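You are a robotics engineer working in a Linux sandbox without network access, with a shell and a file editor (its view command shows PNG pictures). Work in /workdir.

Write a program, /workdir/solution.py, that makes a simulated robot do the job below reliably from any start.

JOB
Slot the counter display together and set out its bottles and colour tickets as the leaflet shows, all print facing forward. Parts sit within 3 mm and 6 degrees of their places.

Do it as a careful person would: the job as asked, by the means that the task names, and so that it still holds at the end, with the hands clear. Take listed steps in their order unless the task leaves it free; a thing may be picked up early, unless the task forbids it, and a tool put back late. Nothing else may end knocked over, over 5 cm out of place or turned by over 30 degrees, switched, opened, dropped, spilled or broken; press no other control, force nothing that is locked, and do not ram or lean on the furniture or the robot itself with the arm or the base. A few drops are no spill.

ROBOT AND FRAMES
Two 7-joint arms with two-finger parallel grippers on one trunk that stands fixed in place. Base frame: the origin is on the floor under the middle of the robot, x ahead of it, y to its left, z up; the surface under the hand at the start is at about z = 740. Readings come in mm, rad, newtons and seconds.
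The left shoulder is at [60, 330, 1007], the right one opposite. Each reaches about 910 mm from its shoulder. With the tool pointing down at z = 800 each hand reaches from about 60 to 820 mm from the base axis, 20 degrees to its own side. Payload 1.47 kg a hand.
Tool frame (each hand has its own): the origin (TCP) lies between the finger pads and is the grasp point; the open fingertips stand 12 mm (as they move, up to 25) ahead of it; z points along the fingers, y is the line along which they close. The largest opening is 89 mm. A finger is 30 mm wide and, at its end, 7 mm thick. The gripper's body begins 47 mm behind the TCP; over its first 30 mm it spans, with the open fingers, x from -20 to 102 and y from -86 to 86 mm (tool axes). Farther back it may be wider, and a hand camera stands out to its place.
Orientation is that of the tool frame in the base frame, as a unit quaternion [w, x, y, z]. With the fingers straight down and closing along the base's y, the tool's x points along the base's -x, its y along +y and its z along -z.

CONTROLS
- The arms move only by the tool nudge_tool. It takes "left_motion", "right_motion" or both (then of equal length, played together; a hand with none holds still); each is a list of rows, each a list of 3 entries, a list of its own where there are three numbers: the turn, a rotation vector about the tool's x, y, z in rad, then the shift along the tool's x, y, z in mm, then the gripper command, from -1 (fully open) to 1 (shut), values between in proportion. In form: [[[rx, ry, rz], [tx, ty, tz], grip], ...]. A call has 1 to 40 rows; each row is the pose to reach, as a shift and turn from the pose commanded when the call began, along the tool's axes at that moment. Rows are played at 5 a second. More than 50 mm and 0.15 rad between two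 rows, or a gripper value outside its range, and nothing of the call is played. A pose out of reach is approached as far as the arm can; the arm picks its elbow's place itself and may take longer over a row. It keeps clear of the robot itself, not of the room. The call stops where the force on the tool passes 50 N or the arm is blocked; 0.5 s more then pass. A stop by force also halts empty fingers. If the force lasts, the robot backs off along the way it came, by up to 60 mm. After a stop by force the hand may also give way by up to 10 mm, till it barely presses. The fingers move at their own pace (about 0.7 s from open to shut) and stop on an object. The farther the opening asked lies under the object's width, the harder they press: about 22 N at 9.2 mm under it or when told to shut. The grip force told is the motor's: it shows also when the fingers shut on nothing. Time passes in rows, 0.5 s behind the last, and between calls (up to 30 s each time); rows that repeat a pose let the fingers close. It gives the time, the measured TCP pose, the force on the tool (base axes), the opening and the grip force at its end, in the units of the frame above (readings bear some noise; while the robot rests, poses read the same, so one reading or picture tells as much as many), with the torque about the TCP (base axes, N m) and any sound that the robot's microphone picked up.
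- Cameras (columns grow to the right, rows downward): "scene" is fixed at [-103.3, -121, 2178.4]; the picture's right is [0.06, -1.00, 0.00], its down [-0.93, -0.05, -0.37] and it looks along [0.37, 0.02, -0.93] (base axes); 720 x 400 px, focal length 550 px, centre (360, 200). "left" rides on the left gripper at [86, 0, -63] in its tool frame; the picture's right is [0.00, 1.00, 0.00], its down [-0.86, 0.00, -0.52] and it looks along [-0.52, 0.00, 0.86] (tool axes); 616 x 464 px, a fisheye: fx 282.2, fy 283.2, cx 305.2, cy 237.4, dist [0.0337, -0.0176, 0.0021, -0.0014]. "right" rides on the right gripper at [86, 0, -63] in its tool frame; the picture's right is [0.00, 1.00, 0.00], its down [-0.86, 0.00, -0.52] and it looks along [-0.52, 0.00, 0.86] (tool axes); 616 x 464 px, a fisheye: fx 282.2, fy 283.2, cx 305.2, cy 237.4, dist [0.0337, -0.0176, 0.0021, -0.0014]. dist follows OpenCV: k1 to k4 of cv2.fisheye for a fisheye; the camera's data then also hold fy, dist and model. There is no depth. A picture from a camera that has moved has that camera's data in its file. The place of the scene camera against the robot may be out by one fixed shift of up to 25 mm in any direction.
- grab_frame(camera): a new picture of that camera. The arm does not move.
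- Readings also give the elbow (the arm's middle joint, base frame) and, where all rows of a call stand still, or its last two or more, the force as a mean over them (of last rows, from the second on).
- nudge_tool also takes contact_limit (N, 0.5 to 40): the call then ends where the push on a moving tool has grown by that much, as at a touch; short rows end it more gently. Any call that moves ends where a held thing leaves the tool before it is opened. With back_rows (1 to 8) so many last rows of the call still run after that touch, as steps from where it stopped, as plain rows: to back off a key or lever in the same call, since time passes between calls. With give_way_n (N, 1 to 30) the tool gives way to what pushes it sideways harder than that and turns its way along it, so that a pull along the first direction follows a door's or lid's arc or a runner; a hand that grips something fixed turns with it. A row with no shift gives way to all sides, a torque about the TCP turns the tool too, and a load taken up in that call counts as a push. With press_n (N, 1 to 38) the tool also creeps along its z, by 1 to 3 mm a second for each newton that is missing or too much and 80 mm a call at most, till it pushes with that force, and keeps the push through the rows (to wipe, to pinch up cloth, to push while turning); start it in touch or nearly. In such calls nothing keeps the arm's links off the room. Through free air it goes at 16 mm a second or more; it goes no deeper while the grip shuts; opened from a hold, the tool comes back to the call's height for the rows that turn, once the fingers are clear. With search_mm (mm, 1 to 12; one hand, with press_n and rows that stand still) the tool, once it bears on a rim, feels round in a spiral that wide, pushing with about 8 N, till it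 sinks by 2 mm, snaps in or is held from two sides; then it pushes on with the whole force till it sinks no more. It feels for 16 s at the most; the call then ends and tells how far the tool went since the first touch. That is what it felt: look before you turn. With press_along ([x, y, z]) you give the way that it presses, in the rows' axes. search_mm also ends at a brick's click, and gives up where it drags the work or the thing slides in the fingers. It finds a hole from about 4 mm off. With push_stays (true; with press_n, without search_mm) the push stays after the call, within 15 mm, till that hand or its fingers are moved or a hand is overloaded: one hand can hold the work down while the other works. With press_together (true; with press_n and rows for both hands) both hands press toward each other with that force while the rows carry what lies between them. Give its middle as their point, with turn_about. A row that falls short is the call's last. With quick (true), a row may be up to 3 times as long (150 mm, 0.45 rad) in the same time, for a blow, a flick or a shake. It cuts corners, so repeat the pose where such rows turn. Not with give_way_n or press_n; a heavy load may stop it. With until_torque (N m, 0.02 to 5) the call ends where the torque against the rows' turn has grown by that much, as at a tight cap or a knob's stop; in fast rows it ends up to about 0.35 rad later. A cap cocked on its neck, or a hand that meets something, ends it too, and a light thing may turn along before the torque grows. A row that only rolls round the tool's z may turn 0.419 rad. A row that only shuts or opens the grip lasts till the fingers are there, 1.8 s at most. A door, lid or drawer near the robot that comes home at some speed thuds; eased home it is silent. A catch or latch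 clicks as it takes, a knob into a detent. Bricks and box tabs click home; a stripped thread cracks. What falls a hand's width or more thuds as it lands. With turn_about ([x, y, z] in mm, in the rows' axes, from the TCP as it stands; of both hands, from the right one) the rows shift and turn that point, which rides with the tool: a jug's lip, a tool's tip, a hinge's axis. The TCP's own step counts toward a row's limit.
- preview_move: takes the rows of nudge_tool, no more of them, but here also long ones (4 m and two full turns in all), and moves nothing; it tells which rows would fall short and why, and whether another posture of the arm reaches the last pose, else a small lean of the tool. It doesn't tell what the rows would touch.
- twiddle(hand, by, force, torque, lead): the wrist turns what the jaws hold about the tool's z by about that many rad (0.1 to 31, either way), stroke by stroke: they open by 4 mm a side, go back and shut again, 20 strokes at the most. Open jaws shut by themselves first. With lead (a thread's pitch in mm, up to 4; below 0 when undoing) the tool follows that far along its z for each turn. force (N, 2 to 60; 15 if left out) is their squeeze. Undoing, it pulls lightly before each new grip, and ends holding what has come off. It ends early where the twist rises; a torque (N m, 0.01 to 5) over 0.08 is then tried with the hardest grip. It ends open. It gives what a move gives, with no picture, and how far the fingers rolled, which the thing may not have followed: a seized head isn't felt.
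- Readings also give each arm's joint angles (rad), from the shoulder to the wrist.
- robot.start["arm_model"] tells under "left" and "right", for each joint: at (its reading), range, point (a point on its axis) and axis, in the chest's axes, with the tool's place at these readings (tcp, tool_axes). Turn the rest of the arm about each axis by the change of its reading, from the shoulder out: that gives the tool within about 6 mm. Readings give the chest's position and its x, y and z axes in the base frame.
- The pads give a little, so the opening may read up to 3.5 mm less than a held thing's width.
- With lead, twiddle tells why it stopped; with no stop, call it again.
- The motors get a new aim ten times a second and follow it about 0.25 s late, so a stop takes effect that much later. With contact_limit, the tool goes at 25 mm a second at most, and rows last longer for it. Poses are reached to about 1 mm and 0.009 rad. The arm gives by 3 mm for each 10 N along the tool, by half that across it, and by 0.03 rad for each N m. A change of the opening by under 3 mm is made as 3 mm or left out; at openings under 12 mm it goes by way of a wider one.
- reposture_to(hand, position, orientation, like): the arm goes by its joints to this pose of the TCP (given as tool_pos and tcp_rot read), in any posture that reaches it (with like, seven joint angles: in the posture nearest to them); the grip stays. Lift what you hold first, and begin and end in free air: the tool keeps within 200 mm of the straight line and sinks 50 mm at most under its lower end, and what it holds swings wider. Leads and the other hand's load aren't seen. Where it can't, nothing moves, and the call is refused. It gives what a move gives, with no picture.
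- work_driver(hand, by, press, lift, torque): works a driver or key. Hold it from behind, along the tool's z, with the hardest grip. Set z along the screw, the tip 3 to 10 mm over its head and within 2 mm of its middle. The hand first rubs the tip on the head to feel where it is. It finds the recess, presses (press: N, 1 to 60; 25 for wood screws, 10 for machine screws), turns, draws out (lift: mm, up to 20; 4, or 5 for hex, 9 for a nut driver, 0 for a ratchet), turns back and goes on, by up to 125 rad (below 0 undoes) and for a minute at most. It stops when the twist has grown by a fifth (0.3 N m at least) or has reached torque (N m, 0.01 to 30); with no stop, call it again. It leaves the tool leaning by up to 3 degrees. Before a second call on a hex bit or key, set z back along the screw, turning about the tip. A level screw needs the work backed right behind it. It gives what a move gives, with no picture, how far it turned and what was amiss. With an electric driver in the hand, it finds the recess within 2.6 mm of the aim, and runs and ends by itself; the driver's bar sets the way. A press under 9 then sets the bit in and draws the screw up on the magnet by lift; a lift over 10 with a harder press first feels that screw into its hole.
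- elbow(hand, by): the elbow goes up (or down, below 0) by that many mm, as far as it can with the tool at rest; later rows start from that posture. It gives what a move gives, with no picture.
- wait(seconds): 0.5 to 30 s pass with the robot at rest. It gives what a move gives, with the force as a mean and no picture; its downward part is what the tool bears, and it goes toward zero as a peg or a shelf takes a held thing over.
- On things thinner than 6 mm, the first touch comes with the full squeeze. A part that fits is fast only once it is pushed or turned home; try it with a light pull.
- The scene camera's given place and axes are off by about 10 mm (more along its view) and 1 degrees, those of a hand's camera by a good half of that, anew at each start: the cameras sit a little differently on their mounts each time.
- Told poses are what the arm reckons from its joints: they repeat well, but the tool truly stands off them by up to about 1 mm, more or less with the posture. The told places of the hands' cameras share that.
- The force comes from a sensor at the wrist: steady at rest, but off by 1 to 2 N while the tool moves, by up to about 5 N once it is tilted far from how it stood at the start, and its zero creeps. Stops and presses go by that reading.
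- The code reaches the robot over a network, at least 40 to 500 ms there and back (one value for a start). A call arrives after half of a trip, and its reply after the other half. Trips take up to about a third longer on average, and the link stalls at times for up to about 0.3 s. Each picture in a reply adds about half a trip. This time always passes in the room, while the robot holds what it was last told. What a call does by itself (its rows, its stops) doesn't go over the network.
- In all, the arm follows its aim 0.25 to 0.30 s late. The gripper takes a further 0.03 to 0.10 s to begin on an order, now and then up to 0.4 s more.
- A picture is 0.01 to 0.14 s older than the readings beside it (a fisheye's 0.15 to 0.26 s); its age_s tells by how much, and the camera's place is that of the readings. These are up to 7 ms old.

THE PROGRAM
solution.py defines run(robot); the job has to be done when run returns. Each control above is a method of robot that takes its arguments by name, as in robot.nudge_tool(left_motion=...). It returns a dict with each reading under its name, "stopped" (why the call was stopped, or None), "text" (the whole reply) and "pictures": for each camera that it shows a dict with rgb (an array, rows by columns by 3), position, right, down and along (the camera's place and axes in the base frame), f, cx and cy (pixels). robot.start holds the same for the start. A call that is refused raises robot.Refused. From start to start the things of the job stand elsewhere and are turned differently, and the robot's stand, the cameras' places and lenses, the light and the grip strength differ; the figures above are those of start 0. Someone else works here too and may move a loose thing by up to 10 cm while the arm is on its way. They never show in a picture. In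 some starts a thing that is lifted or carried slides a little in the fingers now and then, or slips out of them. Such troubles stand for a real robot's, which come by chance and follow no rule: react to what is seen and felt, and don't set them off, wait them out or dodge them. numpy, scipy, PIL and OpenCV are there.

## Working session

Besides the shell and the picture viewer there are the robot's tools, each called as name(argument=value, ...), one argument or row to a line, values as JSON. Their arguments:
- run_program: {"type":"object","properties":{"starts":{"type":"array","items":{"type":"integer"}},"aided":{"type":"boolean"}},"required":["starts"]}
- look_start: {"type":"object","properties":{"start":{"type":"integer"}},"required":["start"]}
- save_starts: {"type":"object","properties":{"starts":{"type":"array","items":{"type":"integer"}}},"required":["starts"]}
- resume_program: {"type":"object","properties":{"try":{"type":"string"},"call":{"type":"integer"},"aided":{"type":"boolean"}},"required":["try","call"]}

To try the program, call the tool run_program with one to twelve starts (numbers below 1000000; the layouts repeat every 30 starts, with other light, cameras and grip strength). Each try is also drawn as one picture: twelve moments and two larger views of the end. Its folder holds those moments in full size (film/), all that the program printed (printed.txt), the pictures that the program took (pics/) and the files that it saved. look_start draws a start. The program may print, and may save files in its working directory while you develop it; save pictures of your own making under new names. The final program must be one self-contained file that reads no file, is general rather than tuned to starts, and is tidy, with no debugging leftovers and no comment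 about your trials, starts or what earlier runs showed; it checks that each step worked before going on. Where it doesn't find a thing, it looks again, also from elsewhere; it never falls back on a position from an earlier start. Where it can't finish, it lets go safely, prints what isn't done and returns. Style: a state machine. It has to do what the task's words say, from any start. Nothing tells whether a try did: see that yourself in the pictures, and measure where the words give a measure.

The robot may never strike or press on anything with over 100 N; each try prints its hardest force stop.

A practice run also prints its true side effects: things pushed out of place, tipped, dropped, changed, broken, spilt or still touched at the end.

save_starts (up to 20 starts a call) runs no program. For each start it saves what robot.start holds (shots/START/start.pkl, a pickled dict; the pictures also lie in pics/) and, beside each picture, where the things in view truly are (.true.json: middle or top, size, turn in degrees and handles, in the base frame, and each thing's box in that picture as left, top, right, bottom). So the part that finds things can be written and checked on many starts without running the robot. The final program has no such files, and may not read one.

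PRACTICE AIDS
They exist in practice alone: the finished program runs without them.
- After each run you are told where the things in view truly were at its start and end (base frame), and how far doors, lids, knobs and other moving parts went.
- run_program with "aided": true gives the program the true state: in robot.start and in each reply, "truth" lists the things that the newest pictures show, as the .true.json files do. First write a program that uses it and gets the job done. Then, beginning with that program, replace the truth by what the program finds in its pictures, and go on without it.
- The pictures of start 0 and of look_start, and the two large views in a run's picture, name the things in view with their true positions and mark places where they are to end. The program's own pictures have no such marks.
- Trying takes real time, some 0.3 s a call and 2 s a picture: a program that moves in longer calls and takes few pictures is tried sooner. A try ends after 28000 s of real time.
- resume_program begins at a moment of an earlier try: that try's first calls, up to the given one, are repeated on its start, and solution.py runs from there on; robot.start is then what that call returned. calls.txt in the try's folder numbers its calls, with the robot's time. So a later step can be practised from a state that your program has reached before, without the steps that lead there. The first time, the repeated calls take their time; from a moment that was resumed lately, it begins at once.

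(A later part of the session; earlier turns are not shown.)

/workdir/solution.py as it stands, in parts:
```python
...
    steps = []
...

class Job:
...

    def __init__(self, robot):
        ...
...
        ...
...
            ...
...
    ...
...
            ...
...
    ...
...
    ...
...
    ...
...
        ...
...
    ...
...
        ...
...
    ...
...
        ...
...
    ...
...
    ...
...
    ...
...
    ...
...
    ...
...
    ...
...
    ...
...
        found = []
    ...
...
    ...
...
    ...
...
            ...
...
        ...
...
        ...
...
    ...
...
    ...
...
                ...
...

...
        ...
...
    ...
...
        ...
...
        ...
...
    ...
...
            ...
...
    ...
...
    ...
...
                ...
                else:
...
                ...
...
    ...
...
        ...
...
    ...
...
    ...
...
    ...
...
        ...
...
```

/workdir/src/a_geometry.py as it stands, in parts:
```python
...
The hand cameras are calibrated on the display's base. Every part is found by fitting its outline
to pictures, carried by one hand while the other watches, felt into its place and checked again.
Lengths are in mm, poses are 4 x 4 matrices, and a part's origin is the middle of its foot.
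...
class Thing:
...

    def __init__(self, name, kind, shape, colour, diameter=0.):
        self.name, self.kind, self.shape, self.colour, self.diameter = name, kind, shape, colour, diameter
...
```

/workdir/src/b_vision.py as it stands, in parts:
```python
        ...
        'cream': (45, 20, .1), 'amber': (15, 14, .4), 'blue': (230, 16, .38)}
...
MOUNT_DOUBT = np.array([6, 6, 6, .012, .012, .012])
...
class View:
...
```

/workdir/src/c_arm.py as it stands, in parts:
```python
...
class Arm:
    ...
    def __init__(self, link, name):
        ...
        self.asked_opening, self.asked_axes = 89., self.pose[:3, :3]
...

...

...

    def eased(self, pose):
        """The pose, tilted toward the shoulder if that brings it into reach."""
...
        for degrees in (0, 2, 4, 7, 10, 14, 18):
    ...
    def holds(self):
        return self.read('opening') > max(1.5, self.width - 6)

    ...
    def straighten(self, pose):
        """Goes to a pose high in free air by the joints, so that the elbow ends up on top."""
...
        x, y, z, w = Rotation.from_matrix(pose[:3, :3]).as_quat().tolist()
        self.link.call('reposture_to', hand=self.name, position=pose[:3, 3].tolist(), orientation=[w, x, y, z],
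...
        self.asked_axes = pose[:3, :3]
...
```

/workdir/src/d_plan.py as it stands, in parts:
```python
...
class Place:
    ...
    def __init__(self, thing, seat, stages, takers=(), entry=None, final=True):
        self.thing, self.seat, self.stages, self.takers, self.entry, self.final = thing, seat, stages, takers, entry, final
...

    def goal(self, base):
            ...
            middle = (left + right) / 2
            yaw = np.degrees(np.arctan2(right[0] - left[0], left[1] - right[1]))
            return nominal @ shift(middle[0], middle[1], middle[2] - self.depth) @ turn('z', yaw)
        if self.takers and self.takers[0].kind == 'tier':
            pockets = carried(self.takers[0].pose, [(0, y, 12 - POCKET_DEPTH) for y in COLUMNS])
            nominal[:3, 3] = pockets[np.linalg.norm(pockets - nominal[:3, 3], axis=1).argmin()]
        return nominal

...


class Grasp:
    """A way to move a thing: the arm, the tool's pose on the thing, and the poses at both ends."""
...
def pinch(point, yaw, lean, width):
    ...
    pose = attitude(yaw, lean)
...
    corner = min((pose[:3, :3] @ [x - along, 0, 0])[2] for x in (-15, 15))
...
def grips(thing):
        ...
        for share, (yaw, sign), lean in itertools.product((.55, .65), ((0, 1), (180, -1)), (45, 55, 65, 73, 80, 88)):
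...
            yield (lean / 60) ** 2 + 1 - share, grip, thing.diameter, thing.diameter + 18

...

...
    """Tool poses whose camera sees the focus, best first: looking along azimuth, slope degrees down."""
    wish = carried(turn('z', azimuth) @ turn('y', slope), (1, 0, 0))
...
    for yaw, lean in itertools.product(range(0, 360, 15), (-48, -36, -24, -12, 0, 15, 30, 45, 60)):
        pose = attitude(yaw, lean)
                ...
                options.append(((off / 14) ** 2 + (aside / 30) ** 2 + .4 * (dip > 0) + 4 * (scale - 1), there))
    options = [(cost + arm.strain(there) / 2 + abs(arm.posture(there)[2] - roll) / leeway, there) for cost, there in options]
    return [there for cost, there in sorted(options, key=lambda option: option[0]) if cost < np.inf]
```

```bash
cd /workdir; ls src; python - <<'E'
p='src/c_arm.py'; s=open(p).read()
s=s.replace("toward = heading(frame(axes=np.outer(pose[:3, 3] - self.shoulder, [0, 1, 0]))) + 90","toward = self.bearing(pose[:3, 3])")
s=s.replace('''    def eased(self, pose):''','''    def bearing(self, point):
        return np.degrees(np.arctan2(point[1] - self.shoulder[1], point[0] - self.shoulder[0]))

    def eased(self, pose):''')
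s=s.replace("""        out = pose[:3, 3] - self.shoulder
        like = [-self.side * np.arctan2(out[1], out[0]), -.4, 0, 2.1, 0, 1.5, self.side * np.radians(self.posture(pose)[2] - 180)]
""","""        like = np.radians([-self.side * self.bearing(pose[:3, 3]), -25, 0, 120, 0, 85, self.side * (self.posture(pose)[2] - 180)])
""").replace("like=[float(angle) for angle in like])","like=like.tolist())")
open(p,'w').write(s)
p='src/d_plan.py'; s=open(p).read()
s=s.replace("np.arctan2(right[0] - left[0], abs(left[1] - right[1])) * np.sign(left[1]))","np.arctan2(right[0] - left[0], left[1] - right[1]))")
s=s.replace("along = np.sign(lean) * min(abs(lean), 45) / 5 * -1","along = -np.clip(lean, -45, 45) / 5")
s=s.replace("""            grip = shift(0, 0, share * height) @ attitude(up + yaw, sign * lean) @ shift(0, 0, 12 - tip_length(thing.diameter))
""","""            past = (11 - 15 * np.cos(np.radians(lean))) / np.sin(np.radians(lean))
            grip = shift(0, 0, share * height) @ attitude(up + yaw, sign * lean) @ shift(0, 0, past - tip_length(thing.diameter))
""")
s=s.replace("def viewpoints(arm, focus, azimuth, slope, distance):","def viewpoints(arm, focus, azimuth, slope, distance, roll=None):")
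s=s.replace("    roll, options = arm.posture(arm.pose)[2], []\n","    roll, leeway, options = (arm.posture(arm.pose)[2], 150, []) if roll is None else (roll, 12, [])\n").replace("abs(arm.posture(there)[2] - roll) / 150","abs(arm.posture(there)[2] - roll) / leeway")
s=s.replace('''class Grasp:''','''    def misfit(self, base):
        """How far the thing is from its seat, in mm and in degrees."""
        off = inverse(base.pose @ self.seat) @ self.thing.pose
        period = 360 / len(spins(self.thing))
        twist = abs((heading(off) + period / 2) % period - period / 2) if period > 90 else 0
        middle = np.array([0, 0, self.thing.shape.height / 2])
        return np.linalg.norm(carried(off, middle) - middle), max(twist, np.degrees(np.arccos(min(1, off[2, 2]))))


class Grasp:''').replace("        return nominal\n\n\n    def misfit","        return nominal\n\n    def misfit")
s=s.replace("self.depth = stages[0][0]","self.depth, self.tries = stages[0][0] if stages else 0, 0")
s=s.replace("arm.load.width","arm.width")
open(p,'w').write(s)
p='src/c_arm.py'; s=open(p).read()
s=s.replace("self.load, self.grip = None, None","self.load, self.grip, self.width = None, None, 0.").replace("self.load.width - 6","self.width - 6")
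open(p,'w').write(s)
p='src/a_geometry.py'; s=open(p).read()
s=s.replace("colour, width=0.):","colour, diameter=0.):").replace("self.colour, self.width = name, kind, shape, colour, width","self.colour, self.diameter = name, kind, shape, colour, diameter")
open(p,'w').write(s)
p='src/b_vision.py'; s=open(p).read()
s=s.replace("VIEW_DOUBT = np.array([.3, .3, .3, .0012, .0012, .0012])","VIEW_DOUBT = np.array([.45, .45, .45, .0013, .0013, .0013])")
open(p,'w').write(s)
E
cat > src/e_job.py <<'E'


# ---------------------------------------------------------------- the job

# How far off a thing may be before it is fitted: shifts and turns in its own frame.
FIXED = np.array([.01, .01, .01, 1e-5, 1e-5, 1e-5])
LOOSE = np.array([4, 4, 4, .04, .04, .04])
RESTING = {'panel': (4, 1.5, .7, .04, .004, .01), 'strip': (1.5, 4, .7, .003, .04, .006),
           'tier': (5, 5, 1.5, .01, .005, .04), 'bottle': (5, 5, 1, .006, .006, .001),
           'ticket': (1.5, 4, .7, .01, .08, .04), 'lying': (1.5, 5, 5, .1, .03, .001)}
SEATED = {'panel': (.6, .6, .4, .025, .002, .005), 'tier': (.6, 1.5, .6, .003, .01, .004)}
HELD = np.array([4, .5, 4, .006, .05, .005])
MOST_TRIES = 7


def probes(ways, long):
    """Offsets (x, y, yaw in degrees) to try when a thing does not go in."""
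    steps = []
    for size in (.7, 1.4, 2.1):
        steps += [(s * size, 0, 0) for s in (1, -1) if 'x' in ways] + [(0, s * size, 0) for s in (1, -1) if 'y' in ways]
        steps += [(0, 0, s * size / 2) for s in (1, -1) if long and 'x' in ways and size < 2]
        steps += [(s * size * .8, t * size * .8, 0) for s in (1, -1) for t in (1, -1) if ways == 'xy' and size < 1]
    return np.array([(0, 0, 0)] + steps)


class Job:
    """The state machine: each state is a method that returns the next state."""

    def __init__(self, robot):
        self.link = Link(robot)
        self.left, self.right = self.arms = Arm(self.link, 'left'), Arm(self.link, 'right')
        self.base = Thing('base', 'base', base_shape(), 'white')
        self.things, self.places = [], []
        self.place, self.grasp, self.origin, self.target = None, None, None, None
        self.troubles, self.reviews = 0, 0
        panels = [self.add(Thing(f'{name} side panel', 'panel', panel_shape(), 'teal'), (PANEL_X, y, -12), [(12, 'xy')])
                  for name, y in (('left', SIDE), ('right', -SIDE))]
        for name, height, colour, x, top, notch in (
                ('middle rail', 32, 'green', -20.5, 46, 30), ('rear rail', 32, 'green', 39.5, 82, 66),
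                ('front sign', 44, 'pink', -70, 46, 30), ('header sign', 160, 'pink', 66.5, 142, 113)):
            self.add(Thing(name, 'strip', strip_shape(height, colour), colour), (PANEL_X + x, 0, notch - 28),
                     [(top - notch + 16, 'y'), (top - notch, 'x')], panels, (x, 0, top))
        self.sign, self.header = self.things[-2:]
        tiers = {colour: self.add(Thing(f'{colour} tier', 'tier', tier_shape(colour), colour), (PANEL_X + x, 0, step - 12),
                                  [(18, 'xy')], panels, (x, 0, step + 18))
                 for colour, x, step in (('cream', -37.5, 46), ('gold', 22.5, 82))}
        for size, radius, height, tier, x, z in (('tall', 18.5, 127, 'gold', 22.5, 82), ('small', 16, 104, 'cream', -37.5, 46)):
            for colour, y in zip(ORDER, COLUMNS):
                self.add(Thing(f'{size} {colour} bottle', 'bottle', bottle_shape(radius, height, colour), colour, 2 * radius),
                         (PANEL_X + x, y, z - POCKET_DEPTH), [(POCKET_DEPTH, 'xy')], [tiers[tier]])
        for colour, y in zip(ORDER, COLUMNS):
            self.add(Thing(f'{colour} ticket', 'ticket', ticket_shape(colour), colour), (TICKET_X, y, -TICKET_DEPTH),
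                     [(TICKET_DEPTH, 'xy')])

    def add(self, thing, seat, *more):
        self.things.append(thing)
        self.places.append(Place(thing, shift(*seat), *more))
        return thing

    def run(self):
        state = self.raise_arms
        while state:
            DEV.state(self, state)  #DEV
            try:
                state = state()
            except Trouble as trouble:
                print(f'trouble: {trouble}')
                DEV.note('TROUBLE', trouble)  #DEV
                self.troubles += 1
                state = self.recover if self.troubles < 60 else self.stop

    # ---- the room

    def other(self, arm):
        return self.right if arm is self.left else self.left

    def solids(self, *but):
        """The things of the kit that are known, and their holders."""
        things = [thing.boxes() for thing in [self.base, *self.things] if thing.pose is not None and thing not in but]
        return joined(*things, placed(self.base.pose, HOLDERS))

    def obstacles(self, *but):
        """What a hand must keep clear of; the unknown counts as filled."""
        robot = blocks((-200, 135, -420, 420, 600, 1080))
        if self.base.pose is None:
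            return blocks((150, 1200, -900, 900, 700, 1010), (-900, 1200, -900, -520, 0, 1600))
        room, held = [MAT, TABLE, WALL, LEAFLET, CLOTH], [arm.load for arm in self.arms]
        if any(thing.pose is None and thing.kind == 'bottle' for thing in self.things) and self.place is None:
            room.append(blocks((-247, 450, -678, 680, TABLE_Z, 125)))
        if self.header.pose is None:
            room.append(blocks((-40, 130, 140, 440, TABLE_Z, 145)))
        return joined(self.solids(*but, *held), placed(self.base.pose, joined(*room)))

    def body(self, arm):
        return joined(arm.boxes(), *([arm.load.boxes()] if arm.load else []))

    def travel(self, arm, goal, opening=None):
        """Takes a hand to a pose, sending the other one home if it is free and in the way."""
        other, wide = self.other(arm), max(arm.read('opening'), opening or 0)
        legs = arm.route(goal, joined(self.obstacles(), grown(self.body(other), 20)), wide)
        if not legs and not other.load and apart(other.pose, other.rest)[0] > 10:
            self.go_home(other)
            return self.travel(arm, goal, opening)
        if not legs:
            raise Trouble(f'the {arm.name} hand has no clear way')
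        arm.asked_opening = opening or arm.asked_opening
        arm.follow(legs)

    def go_home(self, arm):
        legs = arm.route(arm.rest, joined(self.obstacles(), grown(self.body(self.other(arm)), 5)))
        if not legs:
            raise Trouble(f'the {arm.name} hand has no clear way back')
        arm.follow(legs)
        if arm.swivel() > 45 and not arm.load:
            arm.straighten(arm.rest)

    # ---- looking

    def snap(self, *arms):
        self.link.call('wait', seconds=.5)
        robot = joined(*[arm.boxes() for arm in self.arms])
        views = [View(self.link.call('grab_frame', camera=arm.name)['pictures'][arm.name], arm.camera, robot) for arm in arms]
        DEV.views(views)  #DEV
        return views

    def look(self, arm, focus, azimuth, slope, distance, roll=None):
        """A picture of the focus from about the wished direction, in a list that is empty if there is no way there."""
        obstacles, blockers = joined(self.obstacles(), grown(self.body(self.other(arm)), 20)), self.other(arm).boxes()[12:]
        tried = 0
        for pose in viewpoints(arm, focus, azimuth, slope, distance, roll)[:400]:
            if arm.gap(pose, obstacles) >= 22 and not hidden(carried(pose, CAMERA_PLACE), np.array([focus]), blockers)[0]:
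                legs, tried = arm.route(pose, obstacles), tried + 1
                if legs:
                    arm.follow(legs)
                    return self.snap(arm)
                if tried > 5:
                    break
        return []

    def tour(self, arm, sights):
        """Pictures of points of the base's frame, each given with its direction and distance."""
        if apart(self.other(arm).pose, self.other(arm).rest)[0] > 10:
            self.go_home(self.other(arm))
        views = [view for point, *how in sights for view in self.look(arm, carried(self.base.pose, point), *how)]
        return views

    def ground(self, xs, ys):
        """Points of a grid in the base's frame, each on whatever is there to lie on."""
        points = lattice(np.eye(4), xs, ys)[:, :3, 3] + [0, 0, TABLE_Z]
        for boxes, height in ((MAT, MAT_Z), (self.base.shape.boxes, 0)):
            points[inside(points * [1, 1, 0] + boxes[0, 0] * [0, 0, 1], boxes), 2] = height
        return points

    def scattered(self, thing, views, step, attitudes):
        """Poses all over the table in which the thing would show its colour."""
        points = self.ground(np.arange(-245, 300, step), np.arange(-660, 560, step))
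        middle = carried(attitudes[0], thing.shape.middle)
        points = points[tinted(views, thing.colour, carried(self.base.pose, points + [0, 0, middle[2]]))]
        poses = np.tile(np.array(attitudes)[:, None], (1, len(points), 1, 1))
        poses[..., :3, 3] += points
        return self.base.pose @ poses.reshape(-1, 4, 4)

    def guesses(self, thing, views):
        """Yields sets of poses that the thing may have, with their coarseness and their doubt."""
        doubt = RESTING[thing.kind]
        if thing.kind == 'bottle':
            yield self.scattered(thing, views, 4, [np.eye(4)]), 3.5, doubt
            lying = shift(0, 0, thing.diameter / 2) @ turn('y', 90) @ shift(0, 0, -thing.shape.height / 2)
            yield self.scattered(thing, views, 6, [turn('z', yaw) @ lying for yaw in range(0, 360, 12)]), 5, RESTING['lying']
        elif thing.kind == 'tier':
            yield self.scattered(thing, views, 7, [turn('z', yaw) for yaw in range(-90, 90, 4)]), 6, doubt
        else:
            holders, xs, ys, attitudes = {
                'panel': (PANEL_HOLDERS, around(30, 3), [0], [turn('x', lean) for lean in (-4, -2, 0, 2, 4)]),
                'strip': (STRIP_HOLDERS, [0], around(36, 3), [turn('y', lean) for lean in (-5, -3, -1.5, 0, 1.5, 3, 5)]),
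                'ticket': (TICKET_HOLDERS, [0], around(8, 2), [turn('y', lean) for lean in (-6, 0, 6)])}[thing.kind]
            taken = [other.pose[:3, 3] for other in self.things if other.pose is not None and other.kind == thing.kind]
            for holder in (self.base.pose @ holder for holder in holders):
                if not any((abs(carried(inverse(holder), foot)) < (max(xs) + 8, max(ys) + 8, 8)).all() for foot in taken):
                    yield lattice(holder, xs, ys, attitudes), 2, doubt

    def best_fit(self, thing, views, seeds, doubts, pivot=None):
        """Fits the thing from each seed, and leaves it at the best. Returns the share of outline found."""
        results, start = [], {other: other.pose for other in doubts}
        for seed in seeds:
            for other, pose in {**start, thing: seed}.items():
                other.pose = pose
            pivots = None if pivot is None else {thing: seed @ pivot}
            share, count = fit(views, doubts, self.solids, pivots=pivots)[thing]
            results.append((share * count / (count + 8), {other: other.pose for other in doubts}, [view.error for view in views]))
        share, poses, errors = max(results, key=lambda result: result[0], default=(0, start, []))
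        for other, pose in poses.items():
            other.pose = pose
        for view, error in zip(views, errors):
            view.error = error
        return share

    def locate(self, thing, views):
        """Searches the views for a thing whose place is not known."""
        found = []
        for poses, depth, doubt in self.guesses(thing, views):
            thing.pose, others = None, self.solids(thing)
            seeds = likeliest(views, thing, poses, depth, others, 3 if depth > 2 else 1)
            seeds = [seed for seed in seeds if clearance(placed(seed, thing.shape.core), others) > -5]
            found.append((self.best_fit(thing, views, seeds, {thing: np.array(doubt)}), thing.pose))
            thing.pose = None
            if found[-1][0] > .68:
                break
        share, pose = max(found, key=lambda result: result[0], default=(0, None))
        thing.pose = pose if share > .42 else None
        DEV.found(self, thing, [round(f[0], 2) for f in found])  #DEV

    def confirm(self, thing, views):
        """Measures again a thing that should be where it was. Returns the share of outline found."""
        doubt = np.array(RESTING[thing.kind if thing.pose[2, 2] > .7 else 'lying'], float)
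        if abs(carried(inverse(self.base.pose), thing.pose[:3, 3])[2] - MAT_Z) > 4 and thing.kind != 'bottle':
            doubt = np.maximum(doubt, LOOSE / 2)
        return self.best_fit(thing, views, [thing.pose], {thing: doubt})

    def anchors(self):
        """The base and the things that take the present one: they tie the views to the display."""
        return {self.base: FIXED, **{taker: np.array(SEATED[taker.kind]) for taker in self.place.takers}}

    # ---- states: getting ready

    def raise_arms(self):
        for arm in self.arms:
            arm.asked_opening = 30
            arm.go(raised(arm.pose, max(0, arm.rest[2, 3] - arm.pose[2, 3])), 20)
        for arm in self.arms:
            arm.straighten(arm.rest)
        return self.find_base

    def find_base(self):
        for arm, x, y in ((self.left, 580, 50), (self.right, 580, 50), (self.left, 480, 150), (self.right, 680, -100)):
            focus = np.array([x, y, 766.])
            views = self.look(arm, focus, arm.bearing(focus), 62, 420)
            poses = lattice(frame(focus), around(220, 10), around(260, 10), [turn('z', yaw) for yaw in around(18, 6)])
            results = []
            for seed in likeliest(views, self.base, poses, 9, joined(), 3) if views else ():
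                self.base.pose = seed
                doubts = {self.base: np.array([15, 15, 6, .004, .004, .08])}
                results.append((fit(views, doubts, lambda thing: joined(), (12, 8, 5, 3, 2))[self.base][0], self.base.pose))
            share, pose = max(results, key=lambda result: result[0], default=(0, None))
            DEV.note('base', [round(r[0], 2) for r in results])  #DEV
            self.base.pose = pose if share > .5 else None
            if self.base.pose is not None:
                return self.survey
            self.go_home(arm)
        print('the base was not found')
        return self.stop

    def survey(self):
        """Calibrates both cameras on the base, and finds every part."""
        close, wide = [], []
        for arm, sights in ((self.left, [((-160, 0, 0), -20, 52, 260), ((-60, 290, 0), 0, 52, 320), ((0, 290, 0), -30, 78, 340)]),
                            (self.right, [((-140, -60, 0), 30, 55, 280), ((20, -200, 50), 50, 45, 300),
                                          ((-90, -280, 20), 10, 80, 340), ((-20, -430, 0), -10, 68, 340)])):
            bearing = arm.bearing(self.base.pose[:3, 3])
            close += self.tour(arm, [((0, 0, 0), bearing, slope, distance, 180 - arm.side * roll) for slope, distance, roll in
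                                     ((72, 270, -90), (55, 260, -10), (80, 300, 70), (55, 250, 130))])
            wide += self.tour(arm, sights)
        doubts = {self.base: np.array([8, 8, 5, .002, .002, .02])}
        share, _ = fit(close + wide, doubts, lambda thing: joined(), (14, 9, 6, 4), mounts=True)[self.base]
        fit(close + wide, doubts, lambda thing: joined(), (3, 2), mounts=True)
        for thing in self.things:
            self.locate(thing, wide)
        share, _ = fit(close + wide, doubts, self.solids, (2.5, 2), mounts=True)[self.base]
        DEV.calibrated(self, share, close, wide)  #DEV
        if share < .6:
            raise Trouble('the cameras do not agree on the base')
        return self.search

    def search(self):
        """Looks for what is missing, from further places each time."""
        right = [((-90, -280, 20), 10, 78, 340), ((-30, -450, 0), -10, 70, 330), ((-120, -60, 0), 30, 62, 300)]
        left = [((-90, 280, 0), 0, 75, 340), ((40, 300, 0), -10, 58, 320), ((-120, 40, 0), -30, 62, 300)]
        far = [((200, 250, 0), -10, 60, 300), ((180, 0, 0), -30, 62, 320), ((60, 480, 0), 20, 65, 320)]
        views = []
        rounds = [(self.right, right), (self.left, left), (self.left, far), (self.right, [((150, -150, 0), 20, 65, 320), ((0, 0, 0), 40, 70, 320)])]
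        missing = [thing for thing in self.things if thing.pose is None and not thing.given_up]
        if missing and missing[0].kind in ('strip', 'tier'):
            rounds = rounds[1:3] + rounds[::3]
        for arm, sights in rounds:
            if missing:
                views = views[-3:] + self.tour(arm, sights)
            for thing in missing:
                self.locate(thing, views)
            missing = [thing for thing in missing if thing.pose is None]
        for thing in missing:
            print(f'the {thing.name} was not found')
            thing.given_up = True
        return self.choose

    # ---- states: one thing

    def choose(self):
        """Takes up the next step of the leaflet, or what has to come before it."""
        todo = [place for place in self.places if not place.thing.done and not place.thing.given_up
                and all(taker.done for taker in place.takers)]
        if not todo:
            return self.review
        if todo[0].thing.pose is None:
            return self.search
        alike = [place for place in todo if place.takers == todo[0].takers and place.thing.kind == 'bottle' and place.thing.pose is not None]
        place = min(alike, key=lambda place: place.thing.pose[2, 2] < .7, default=todo[0])
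        place.tries += 1
        if place.tries > MOST_TRIES:
            place.thing.given_up = True
            return self.choose
        if place.thing is self.sign and self.header.pose is not None and clearance(self.sign.boxes(), self.header.boxes(), 60) < 60:
            self.place = Place(self.header, STRIP_HOLDERS[0], [(10, 'x')], final=False)
        elif place.thing.kind == 'bottle' and place.thing.pose[2, 2] < .7:
            self.place = self.standing_room(place.thing)
        else:
            self.place = place
        self.variant = (place.tries - 1) // 3
        return self.approach

    def standing_room(self, bottle):
        """A free spot on the mat where a lying bottle can be stood up."""
        others = self.obstacles(bottle)
        spots = [shift(x, y, MAT_Z) for x in range(-170, 91, 40) for y in range(-400, 401, 40) if abs(y) > 200]
        spots = [spot for spot in spots if clearance(placed(self.base.pose @ spot, bottle.shape.boxes), self.solids(bottle), 45) >= 45]
        for spot in sorted(spots, key=lambda spot: np.linalg.norm(carried(self.base.pose @ spot, (0, 0, 0)) - bottle.middle()))[:40]:
            if plan_grasp(self.arms, bottle, self.base.pose @ spot, 0, others):
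                return Place(bottle, spot, [], final=False)
        raise Trouble(f'there is no way to stand the {bottle.name} up')

    def approach(self):
        """Brings a hand over the thing and makes sure that it is still there."""
        thing = self.place.thing
        self.grasp = grasp = plan_grasp(self.arms, thing, self.place.goal(self.base), self.place.depth, self.obstacles(thing), self.variant)
        hover = None if grasp is None else perch(grasp.arm, grasp.taking(thing), 50, self.obstacles(), grasp.opening, 10)
        if hover is None:
            raise Trouble(f'there is no way to grasp the {thing.name}')
        arm, other = grasp.arm, self.other(grasp.arm)
        poses = grasp.taking(thing), grasp.giving(self.place.goal(self.base))
        if min(clearance(arm.boxes(pose), other.boxes(), 70) for pose in poses) < 70 or other.swivel() > 90:
            self.go_home(other)
        if arm.swivel() > 90:
            self.go_home(arm)
        self.travel(arm, hover, grasp.opening)
        views, before = self.snap(arm), thing.pose
        share = self.confirm(thing, views)
        DEV.fitted(self, 'hover', views, [thing], share, before)  #DEV
        if share < .4:
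            thing.pose = None
            return self.search
        return self.take if apart(thing.pose, before)[0] < 8 else self.approach

    def take(self):
        thing, grasp, arm = self.place.thing, self.grasp, self.grasp.arm
        pose = grasp.taking(thing)
        if arm.feel(arm.eased(raised(pose, 32)), 4, 5) or arm.feel(raised(pose, 12), 3, 4) or arm.feel(pose, 3, 3):
            raise Trouble(f'the fingers met something on their way to the {thing.name}')
        arm.set_fingers(0, pose)
        DEV.note('closed', arm.read('opening'), grasp.width, arm.read('wrist_force'))  #DEV
        if abs(arm.read('opening') - grasp.width + 1) > 3.5:
            arm.set_fingers(grasp.opening)
            raise Trouble(f'the fingers did not close on the {thing.name} as they should')
        self.origin, others = thing.pose, self.solids(thing)
        lift = next((height for height in range(14, 70, 6) if clearance(placed(raised(thing.pose, height), thing.shape.boxes), others) > 3), 14)
        arm.load, arm.grip, arm.width = thing, grasp.grip, arm.read('opening')
        if arm.feel(raised(pose, lift), 10, 4):
            raise Trouble(f'the {thing.name} does not come free')
        return self.carry

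    def carry(self):
        arm, place = self.grasp.arm, self.place
        self.target = place.goal(self.base) @ turn('z', self.grasp.spin)
        hover = perch(arm, self.target @ arm.grip, place.depth + 28, self.obstacles(), None, 9)
        if hover is None:
            raise Trouble(f'there is no room over the place of the {place.thing.name}')
        self.travel(arm, hover)
        if arm.feel(arm.eased(raised(self.target @ arm.grip, place.depth + 18)), 3, 4):
            raise Trouble(f'the {place.thing.name} met something over its place')
        return self.align

    def measure_held(self, views):
        """Fits the thing in the fingers, where it may have slid, together with its takers."""
        arm, thing = self.grasp.arm, self.place.thing
        pads = arm.pose @ shift(0, 0, tip_length(arm.width) - 10)
        slides = [pads @ shift(x, 0, z) @ turn('y', angle) @ inverse(pads) @ thing.pose
                  for x in around(16, 4) for z in around(16, 4) for angle in around(12, 3)]
        seeds = [thing.pose] + likeliest(views, thing, np.array(slides), 3, self.solids(thing), 1)
        before = thing.pose  #DEV
        share = self.best_fit(thing, views, seeds, {**self.anchors(), thing: HELD}, inverse(thing.pose) @ pads)
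        DEV.fitted(self, 'held', views, [thing, *self.anchors()], share, before)  #DEV
        return share

    def align(self):
        """The free hand looks at the thing and its place from two sides."""
        arm, place, watcher = self.grasp.arm, self.place, self.other(self.grasp.arm)
        focus = carried(self.target, (0, 0, place.depth + 12))
        distance = {'panel': 230, 'bottle': 220, 'ticket': 180}.get(place.thing.kind, 270)
        wishes = sorted((-20 * watcher.side, -72 * watcher.side), key=lambda azimuth: abs(wrapped(azimuth - watcher.bearing(focus))))
        views = [view for azimuth in wishes for view in self.look(watcher, focus, azimuth, 36, distance)]
        views += self.snap(arm) if place.thing.kind not in ('panel', 'strip') else []
        if self.measure_held(views) < .35:
            place.thing.pose = arm.pose @ inverse(arm.grip)
            raise Trouble(f'the {place.thing.name} is not seen in the fingers')
        arm.grip = inverse(place.thing.pose) @ arm.pose
        self.target = place.goal(self.base) @ turn('z', self.grasp.spin)
        return self.insert

    def level(self):
        """The held thing's height over its seat."""
        return self.place.thing.pose[2, 3] - self.target[2, 3]

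    def lower(self, height, offset, force, step):
        """Steers the held thing's foot to a height over its seat. Returns whether it met something."""
        arm = self.grasp.arm
        wanted = raised(self.target, height) @ shift(offset[0], offset[1], 0)
        axes = (turn('z', offset[2]) @ self.target @ arm.grip)[:3, :3]
        turning = frame(axes=axes @ arm.asked_axes.T if apart(frame(axes=axes), frame(axes=arm.asked_axes))[1] > .01 else np.eye(3))
        lever = carried(turning, arm.pose[:3, 3] - self.place.thing.pose[:3, 3])
        met = arm.feel(frame(wanted[:3, 3] + lever, axes), force, step)
        DEV.lowered(self, height, offset, met)  #DEV
        return met

    def insert(self):
        """Feels the thing down into its seat, trying a little to each side where it catches."""
        arm, place, offset = self.grasp.arm, self.place, np.zeros(3)
        arm.settle(raised(self.target @ arm.grip, place.depth + 9))
        marks = [(place.depth + 5, 2)]
        for height, _ in [*place.stages, (0, '')]:
            marks += [(height + 2, 2.5), (height - 2.5, .9)]
        for height, step in marks:
            if height < self.level() and self.lower(height, offset, 2.5, step) and self.level() > 1.6:
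                caught = self.level()
                ways = min(place.stages or [(0, 'xy')], key=lambda stage: abs(stage[0] - caught))[1]
                for probe in probes(ways, place.thing.kind in ('strip', 'tier')):
                    if probe.any():
                        self.lower(caught + 1.8, offset, 8, 2)
                        self.lower(caught + 1.2, offset + probe, 8, 2)
                    if not self.lower(caught - 3, offset + probe, 2.5 if probe.any() else 4, .9) or self.level() < max(1.6, caught - 2):
                        offset = offset + probe
                        break
                else:
                    raise Trouble(f'the {place.thing.name} does not go in')
        if self.level() > 1.6 and self.lower(-2.5, offset, 4, .9) and self.level() > 1.6:
            raise Trouble(f'the {place.thing.name} does not go down')
        return self.release

    def release(self):
        """Lets go once a picture shows the thing in its seat."""
        arm, place, thing = self.grasp.arm, self.place, self.place.thing
        if place.entry:
            aside = carried(inverse(self.base.pose @ place.seat), thing.pose[:3, 3])[1]
            if abs(aside) > 1:
                arm.feel(shift(*self.base.pose[:3, 1] * -aside) @ frame(arm.pose[:3, 3], arm.asked_axes), 3, 1)
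        views = self.snap(self.other(arm))
        if self.measure_held(views) > .4:
            ends = carried(inverse(self.target) @ thing.pose, thing.shape.boxes[:, 0])[:, 2] - thing.shape.boxes[:, 0, 2]
            if ends.max() > 3:
                arm.grip = inverse(thing.pose) @ arm.pose
                raise Trouble(f'the {thing.name} is not down in its seat')
        others, here = self.obstacles(), frame(arm.pose[:3, 3], arm.asked_axes)
        room = [(min(1.5, clearance(arm.boxes(shift(-back, 0, 0) @ here, arm.width + more), others)) - back / 9, more, back)
                for more in (5.5, 8) + (11,) * (thing.kind != 'tier') for back in (0, 1.5)]
        _, more, back = max(room)
        arm.load, here = None, shift(-back, 0, 0) @ here
        arm.set_fingers(arm.width + more, here)
        return self.withdraw

    def withdraw(self):
        arm = self.grasp.arm
        here = frame(arm.pose[:3, 3], arm.asked_axes)
        arm.feel(raised(here, 16), 6, 4)
        hover = perch(arm, here, 45, self.obstacles(), None, 10)
        if hover is None or arm.feel(arm.eased(raised(here, 34)), 6, 5) or arm.feel(hover, 6, 5):
            raise Trouble(f'the {arm.name} hand does not come clear')
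        return self.inspect

    def inspect(self):
        """Checks that the thing stays where it belongs."""
        place, thing = self.place, self.place.thing
        views, before = self.snap(*self.arms), thing.pose
        seeds = likeliest(views, thing, np.array([raised(self.target, height) for height in np.arange(0, place.depth + 4, 3)]), 2.5, self.solids(thing), 1)
        share = self.best_fit(thing, views, [self.target, *seeds], {**self.anchors(), thing: LOOSE / 2})
        DEV.fitted(self, 'inspect', views, [thing, *self.anchors()], share, before)  #DEV
        if share < .35:
            thing.pose = None
            return self.search
        distance, angle = place.misfit(self.base)
        DEV.note('misfit', round(distance, 2), round(angle, 2))  #DEV
        thing.done = place.final and distance < 2.8 and angle < 5.5
        return self.choose

    # ---- states: trouble and the end

    def recover(self):
        """Gets the hands into free air, and goes on from what is then in them."""
        if self.base.pose is None or self.place is None:
            return self.raise_arms
        for arm in self.arms:
            if arm.load and not arm.holds():
                arm.load.pose, arm.load = None, None
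                arm.set_fingers(arm.width + 8)
            for _ in range(5):
                higher = arm.eased(raised(arm.pose, 18))
                if arm.gap(arm.pose, self.obstacles()) > 8 or arm.feel(higher, 8, 4):
                    break
        if self.grasp and self.grasp.arm.load:
            self.place.tries += 1
            return self.carry if self.place.tries <= MOST_TRIES else self.put_back
        for arm in self.arms:
            self.go_home(arm)
        return self.choose

    def put_back(self):
        """Returns a thing that will not go in to where it came from."""
        thing, arm = self.place.thing, self.grasp.arm
        if not self.place.final:
            return self.stop
        depth = 0 if thing.kind in ('bottle', 'tier') else 10
        self.place = Place(thing, inverse(self.base.pose) @ self.origin, [(depth, 'xy')] * bool(depth), final=False)
        self.grasp.spin = 0
        return self.carry

    def review(self):
        """Looks the whole display over once more."""
        return self.stop

    def stop(self):
        for arm in self.arms:
            try:
                if arm.load:
                    arm.feel(raised(arm.pose, -150), 3, 4)
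                    arm.load = None
                    arm.set_fingers(arm.width + 10)
                    arm.feel(raised(arm.pose, 60), 8, 5)
                self.go_home(arm)
            except Trouble as trouble:
                print(f'trouble: {trouble}')
        undone = [thing.name for thing in self.things if not thing.done]
        print('not done: ' + ', '.join(undone) if undone else 'the display is complete')
        DEV.finish(self)  #DEV
        return None


def run(robot):
    Job(robot).run()
E
sed -i 's/self.pose, self.done = None, False/self.pose, self.done, self.given_up = None, False, False/' src/a_geometry.py
cat > src/dev.py <<'E'


import pickle, time
class Dev:
    def __init__(s):
        s.f=None; s.n=0; s.clock=0; s.calls=0; s.truth=[]; s.k=0; s.t0=time.time(); s.job=None; s.save=True
    def note(s,*a):
        if s.f is None: s.f=open('log.txt','w'); s.c=open('calls.log','w')
        print(f'{s.clock:6.1f} #{s.calls}',*a,file=s.f,flush=True)
    def call(s,control,args,r):
        s.calls+=1; s.clock=r.get('clock',s.clock)
        if s.f is None: s.note('begin')
        if r.get('truth') is not None and control=='grab_frame': s.truth=r['truth'] if not isinstance(r['truth'],dict) else r['truth'].get('things',[])
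        if control=='grab_frame':
            s.n+=1; s.last_pic=r['pictures'][args['camera']]
            return
        h=args.get('hand') or ('left' if 'left_motion' in args else 'right')
        if control!='wait': print(s.calls,s.clock,control,h,len(args.get(h+'_motion',[])),args.get('contact_limit'),r[h+'_tool_pos'],r[h+'_joint angles'],r[h+'_elbow'],'F',r[h+'_wrist_force'],r[h+'_ft_torque'],r[h+'_opening'],r['stopped'],file=s.c,flush=True)
        if r['stopped'] and 'as much as was asked' not in r['stopped']: s.note('STOP',r['stopped'])
        for line in r['text'].split('\n'):
            if 'sound' in line or 'thud' in line or 'click' in line: s.note('SOUND',line)
    def state(s,job,state):
        s.job=job
        if state.__name__ in('approach','search','recover','survey','review','stop','put_back'): s.note('==',state.__name__,job.place.thing.name if job.place else '','real',round(time.time()-s.t0))
    def views(s,views):
        for k,v in enumerate(views): v.index=s.n-len(views)+k+1
    def true(s,thing):
        key={'panel':'panel','bottle':thing.name.split()[0]+' dummy','tier':thing.colour,'ticket':'ticket'}.get(thing.kind) or thing.name.split()[-1 if 'rail' in thing.name else 0]
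        c=carried(thing.pose,(0,0,thing.shape.height/2)); T=[t for t in s.truth if key in t['name']]
        if not T: return ''
        t=min(T,key=lambda t:np.linalg.norm(c-t['centre'])); return f"err {(c-t['centre']).round(1)} tilt {t['tilt']}"
    def where(s,job,thing):
        if thing.pose is None: return 'None'
        k=inverse(job.base.pose)@thing.pose
        return f"{k[:3,3].round(1)} r{np.degrees(unscrew(k)[3:]).round(1)} {s.true(thing)}"
    def found(s,job,thing,shares): s.note('found',thing.name,[float(x) for x in shares],s.where(job,thing))
    def dump(s,job,tag,views,things,extra=None):
        if not s.save: return
        s.k+=1
        d=dict(views=[dict(index=v.index,told=v.told,mount=v.camera.mount,balance=v.camera.balance,error=v.error,robot=v.robot_boxes,hand='left' if v.camera is job.left.camera else 'right') for v in views],
               poses={t.name:t.pose for t in [job.base,*job.things]},things=[t.name for t in things],extra=extra,reading={k:v for k,v in job.link.reading.items() if k not in('pictures','truth','text')})
        pickle.dump(d,open(f'f{s.k:03d}_{tag}.pkl','wb'))
    def calibrated(s,job,share,close,wide):
        s.note('cal',round(share,2),len(close),len(wide),job.base.pose[:3,3].round(2),(unscrew(job.base.pose)[3:]*1e3).round(1),*[(unscrew(a.camera.mount)*[1,1,1,1e3,1e3,1e3]).round(1) for a in job.arms],'view err',np.array([unscrew(v.error)*[1,1,1,1e3,1e3,1e3] for v in close+wide]).std(0).round(2))
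        s.dump(job,'survey',close+wide,[job.base]+[t for t in job.things if t.pose is not None])
    def fitted(s,job,tag,views,things,share,before):
        t=things[0]; s.dump(job,tag,views,things,before)
        d=unscrew(inverse(before)@t.pose)
        s.note(f'f{s.k}',tag,len(views),round(share,2),'moved',d[:3].round(1),np.degrees(d[3:]).round(1),s.where(job,t) if tag!='held' else s.true(t),*[f'{o.name[0]}:{np.degrees(unscrew(o.pose)[3]):.1f}' for o in things[1:] if o.kind=='panel'])
    def lowered(s,job,height,offset,met):
        arm=job.grasp.arm; d=unscrew(inverse(job.target)@job.place.thing.pose)
        if met or height<0 or np.any(offset): s.note('  low',round(height,1),offset.round(1),'MET' if met else '',d[:3].round(1),(d[3:]*1e3).round(),arm.read('wrist_force'),arm.read('ft_torque'))
    def finish(s,job):
        s.note('END',[t.name for t in job.things if not t.done],'troubles',job.troubles,'pics',s.n,'real',round(time.time()-s.t0))
DEV=Dev(); np.set_printoptions(suppress=True,linewidth=250)
E
cat > src/build.py <<'E'
import sys,glob,os
D=os.path.dirname(os.path.abspath(__file__))
def source(dev=True):
    parts=[open(f).read() for f in sorted(glob.glob(D+'/[a-z]_*.py'))]
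    if dev: return ''.join(parts)+open(D+'/dev.py').read()
    return ''.join(l for l in ''.join(parts).splitlines(True) if not l.rstrip().endswith('#DEV'))
if __name__=='__main__':
    s=source('final' not in sys.argv); compile(s,'s','exec'); open(D+'/../solution.py','w').write(s); print(s.count('\n'),'lines')
E
python src/build.py; ls runs/010_start0/pics | head -4; cat runs/010_start0/pics/*.json | head -c 700
```

```text
a_geometry.py
b_vision.py
c_arm.py
d_plan.py
1523 lines
000_left.json
000_left.png
000_right.json
000_right.png
{"position": [415.0, 86.5, 1115.7], "right": [-0.0007, 1.0, 0.0026], "down": [0.8564, -0.0008, 0.5162], "along": [0.5162, 0.0026, -0.8564], "f": 282.2, "cx": 305.2, "cy": 237.4, "fy": 283.2, "dist": [0.0337, -0.0176, 0.0021, -0.0014], "model": "fisheye", "age_s": 0.219}{"position": [320.6, -219.3, 1099.1], "right": [-0.0005, 1.0, 0.0015], "down": [0.8557, -0.0005, 0.5174], "along": [0.5174, 0.0015, -0.8557], "f": 282.2, "cx": 305.2, "cy": 237.4, "fy": 283.2, "dist": [0.0337, -0.0176, 0.0021, -0.0014], "model": "fisheye", "age_s": 0.21}{"position": [-103.3, -121.0, 2178.4], "right": [0.0559, -0.9984, 0.0], "down": [-0.9269, -0.0519, -0.3716], "along": [0.371, 0.0208, -0.9284], "f": 549.5, "cx
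```

```bash
cd /workdir; ls; wc -l src/*
```

```text
pics
runs
shots
solution.py
src
start0
w
  286 src/a_geometry.py
  242 src/b_vision.py
    8 src/build.py
  231 src/c_arm.py
  165 src/d_plan.py
   55 src/dev.py
  544 src/e_job.py
 1531 total
```

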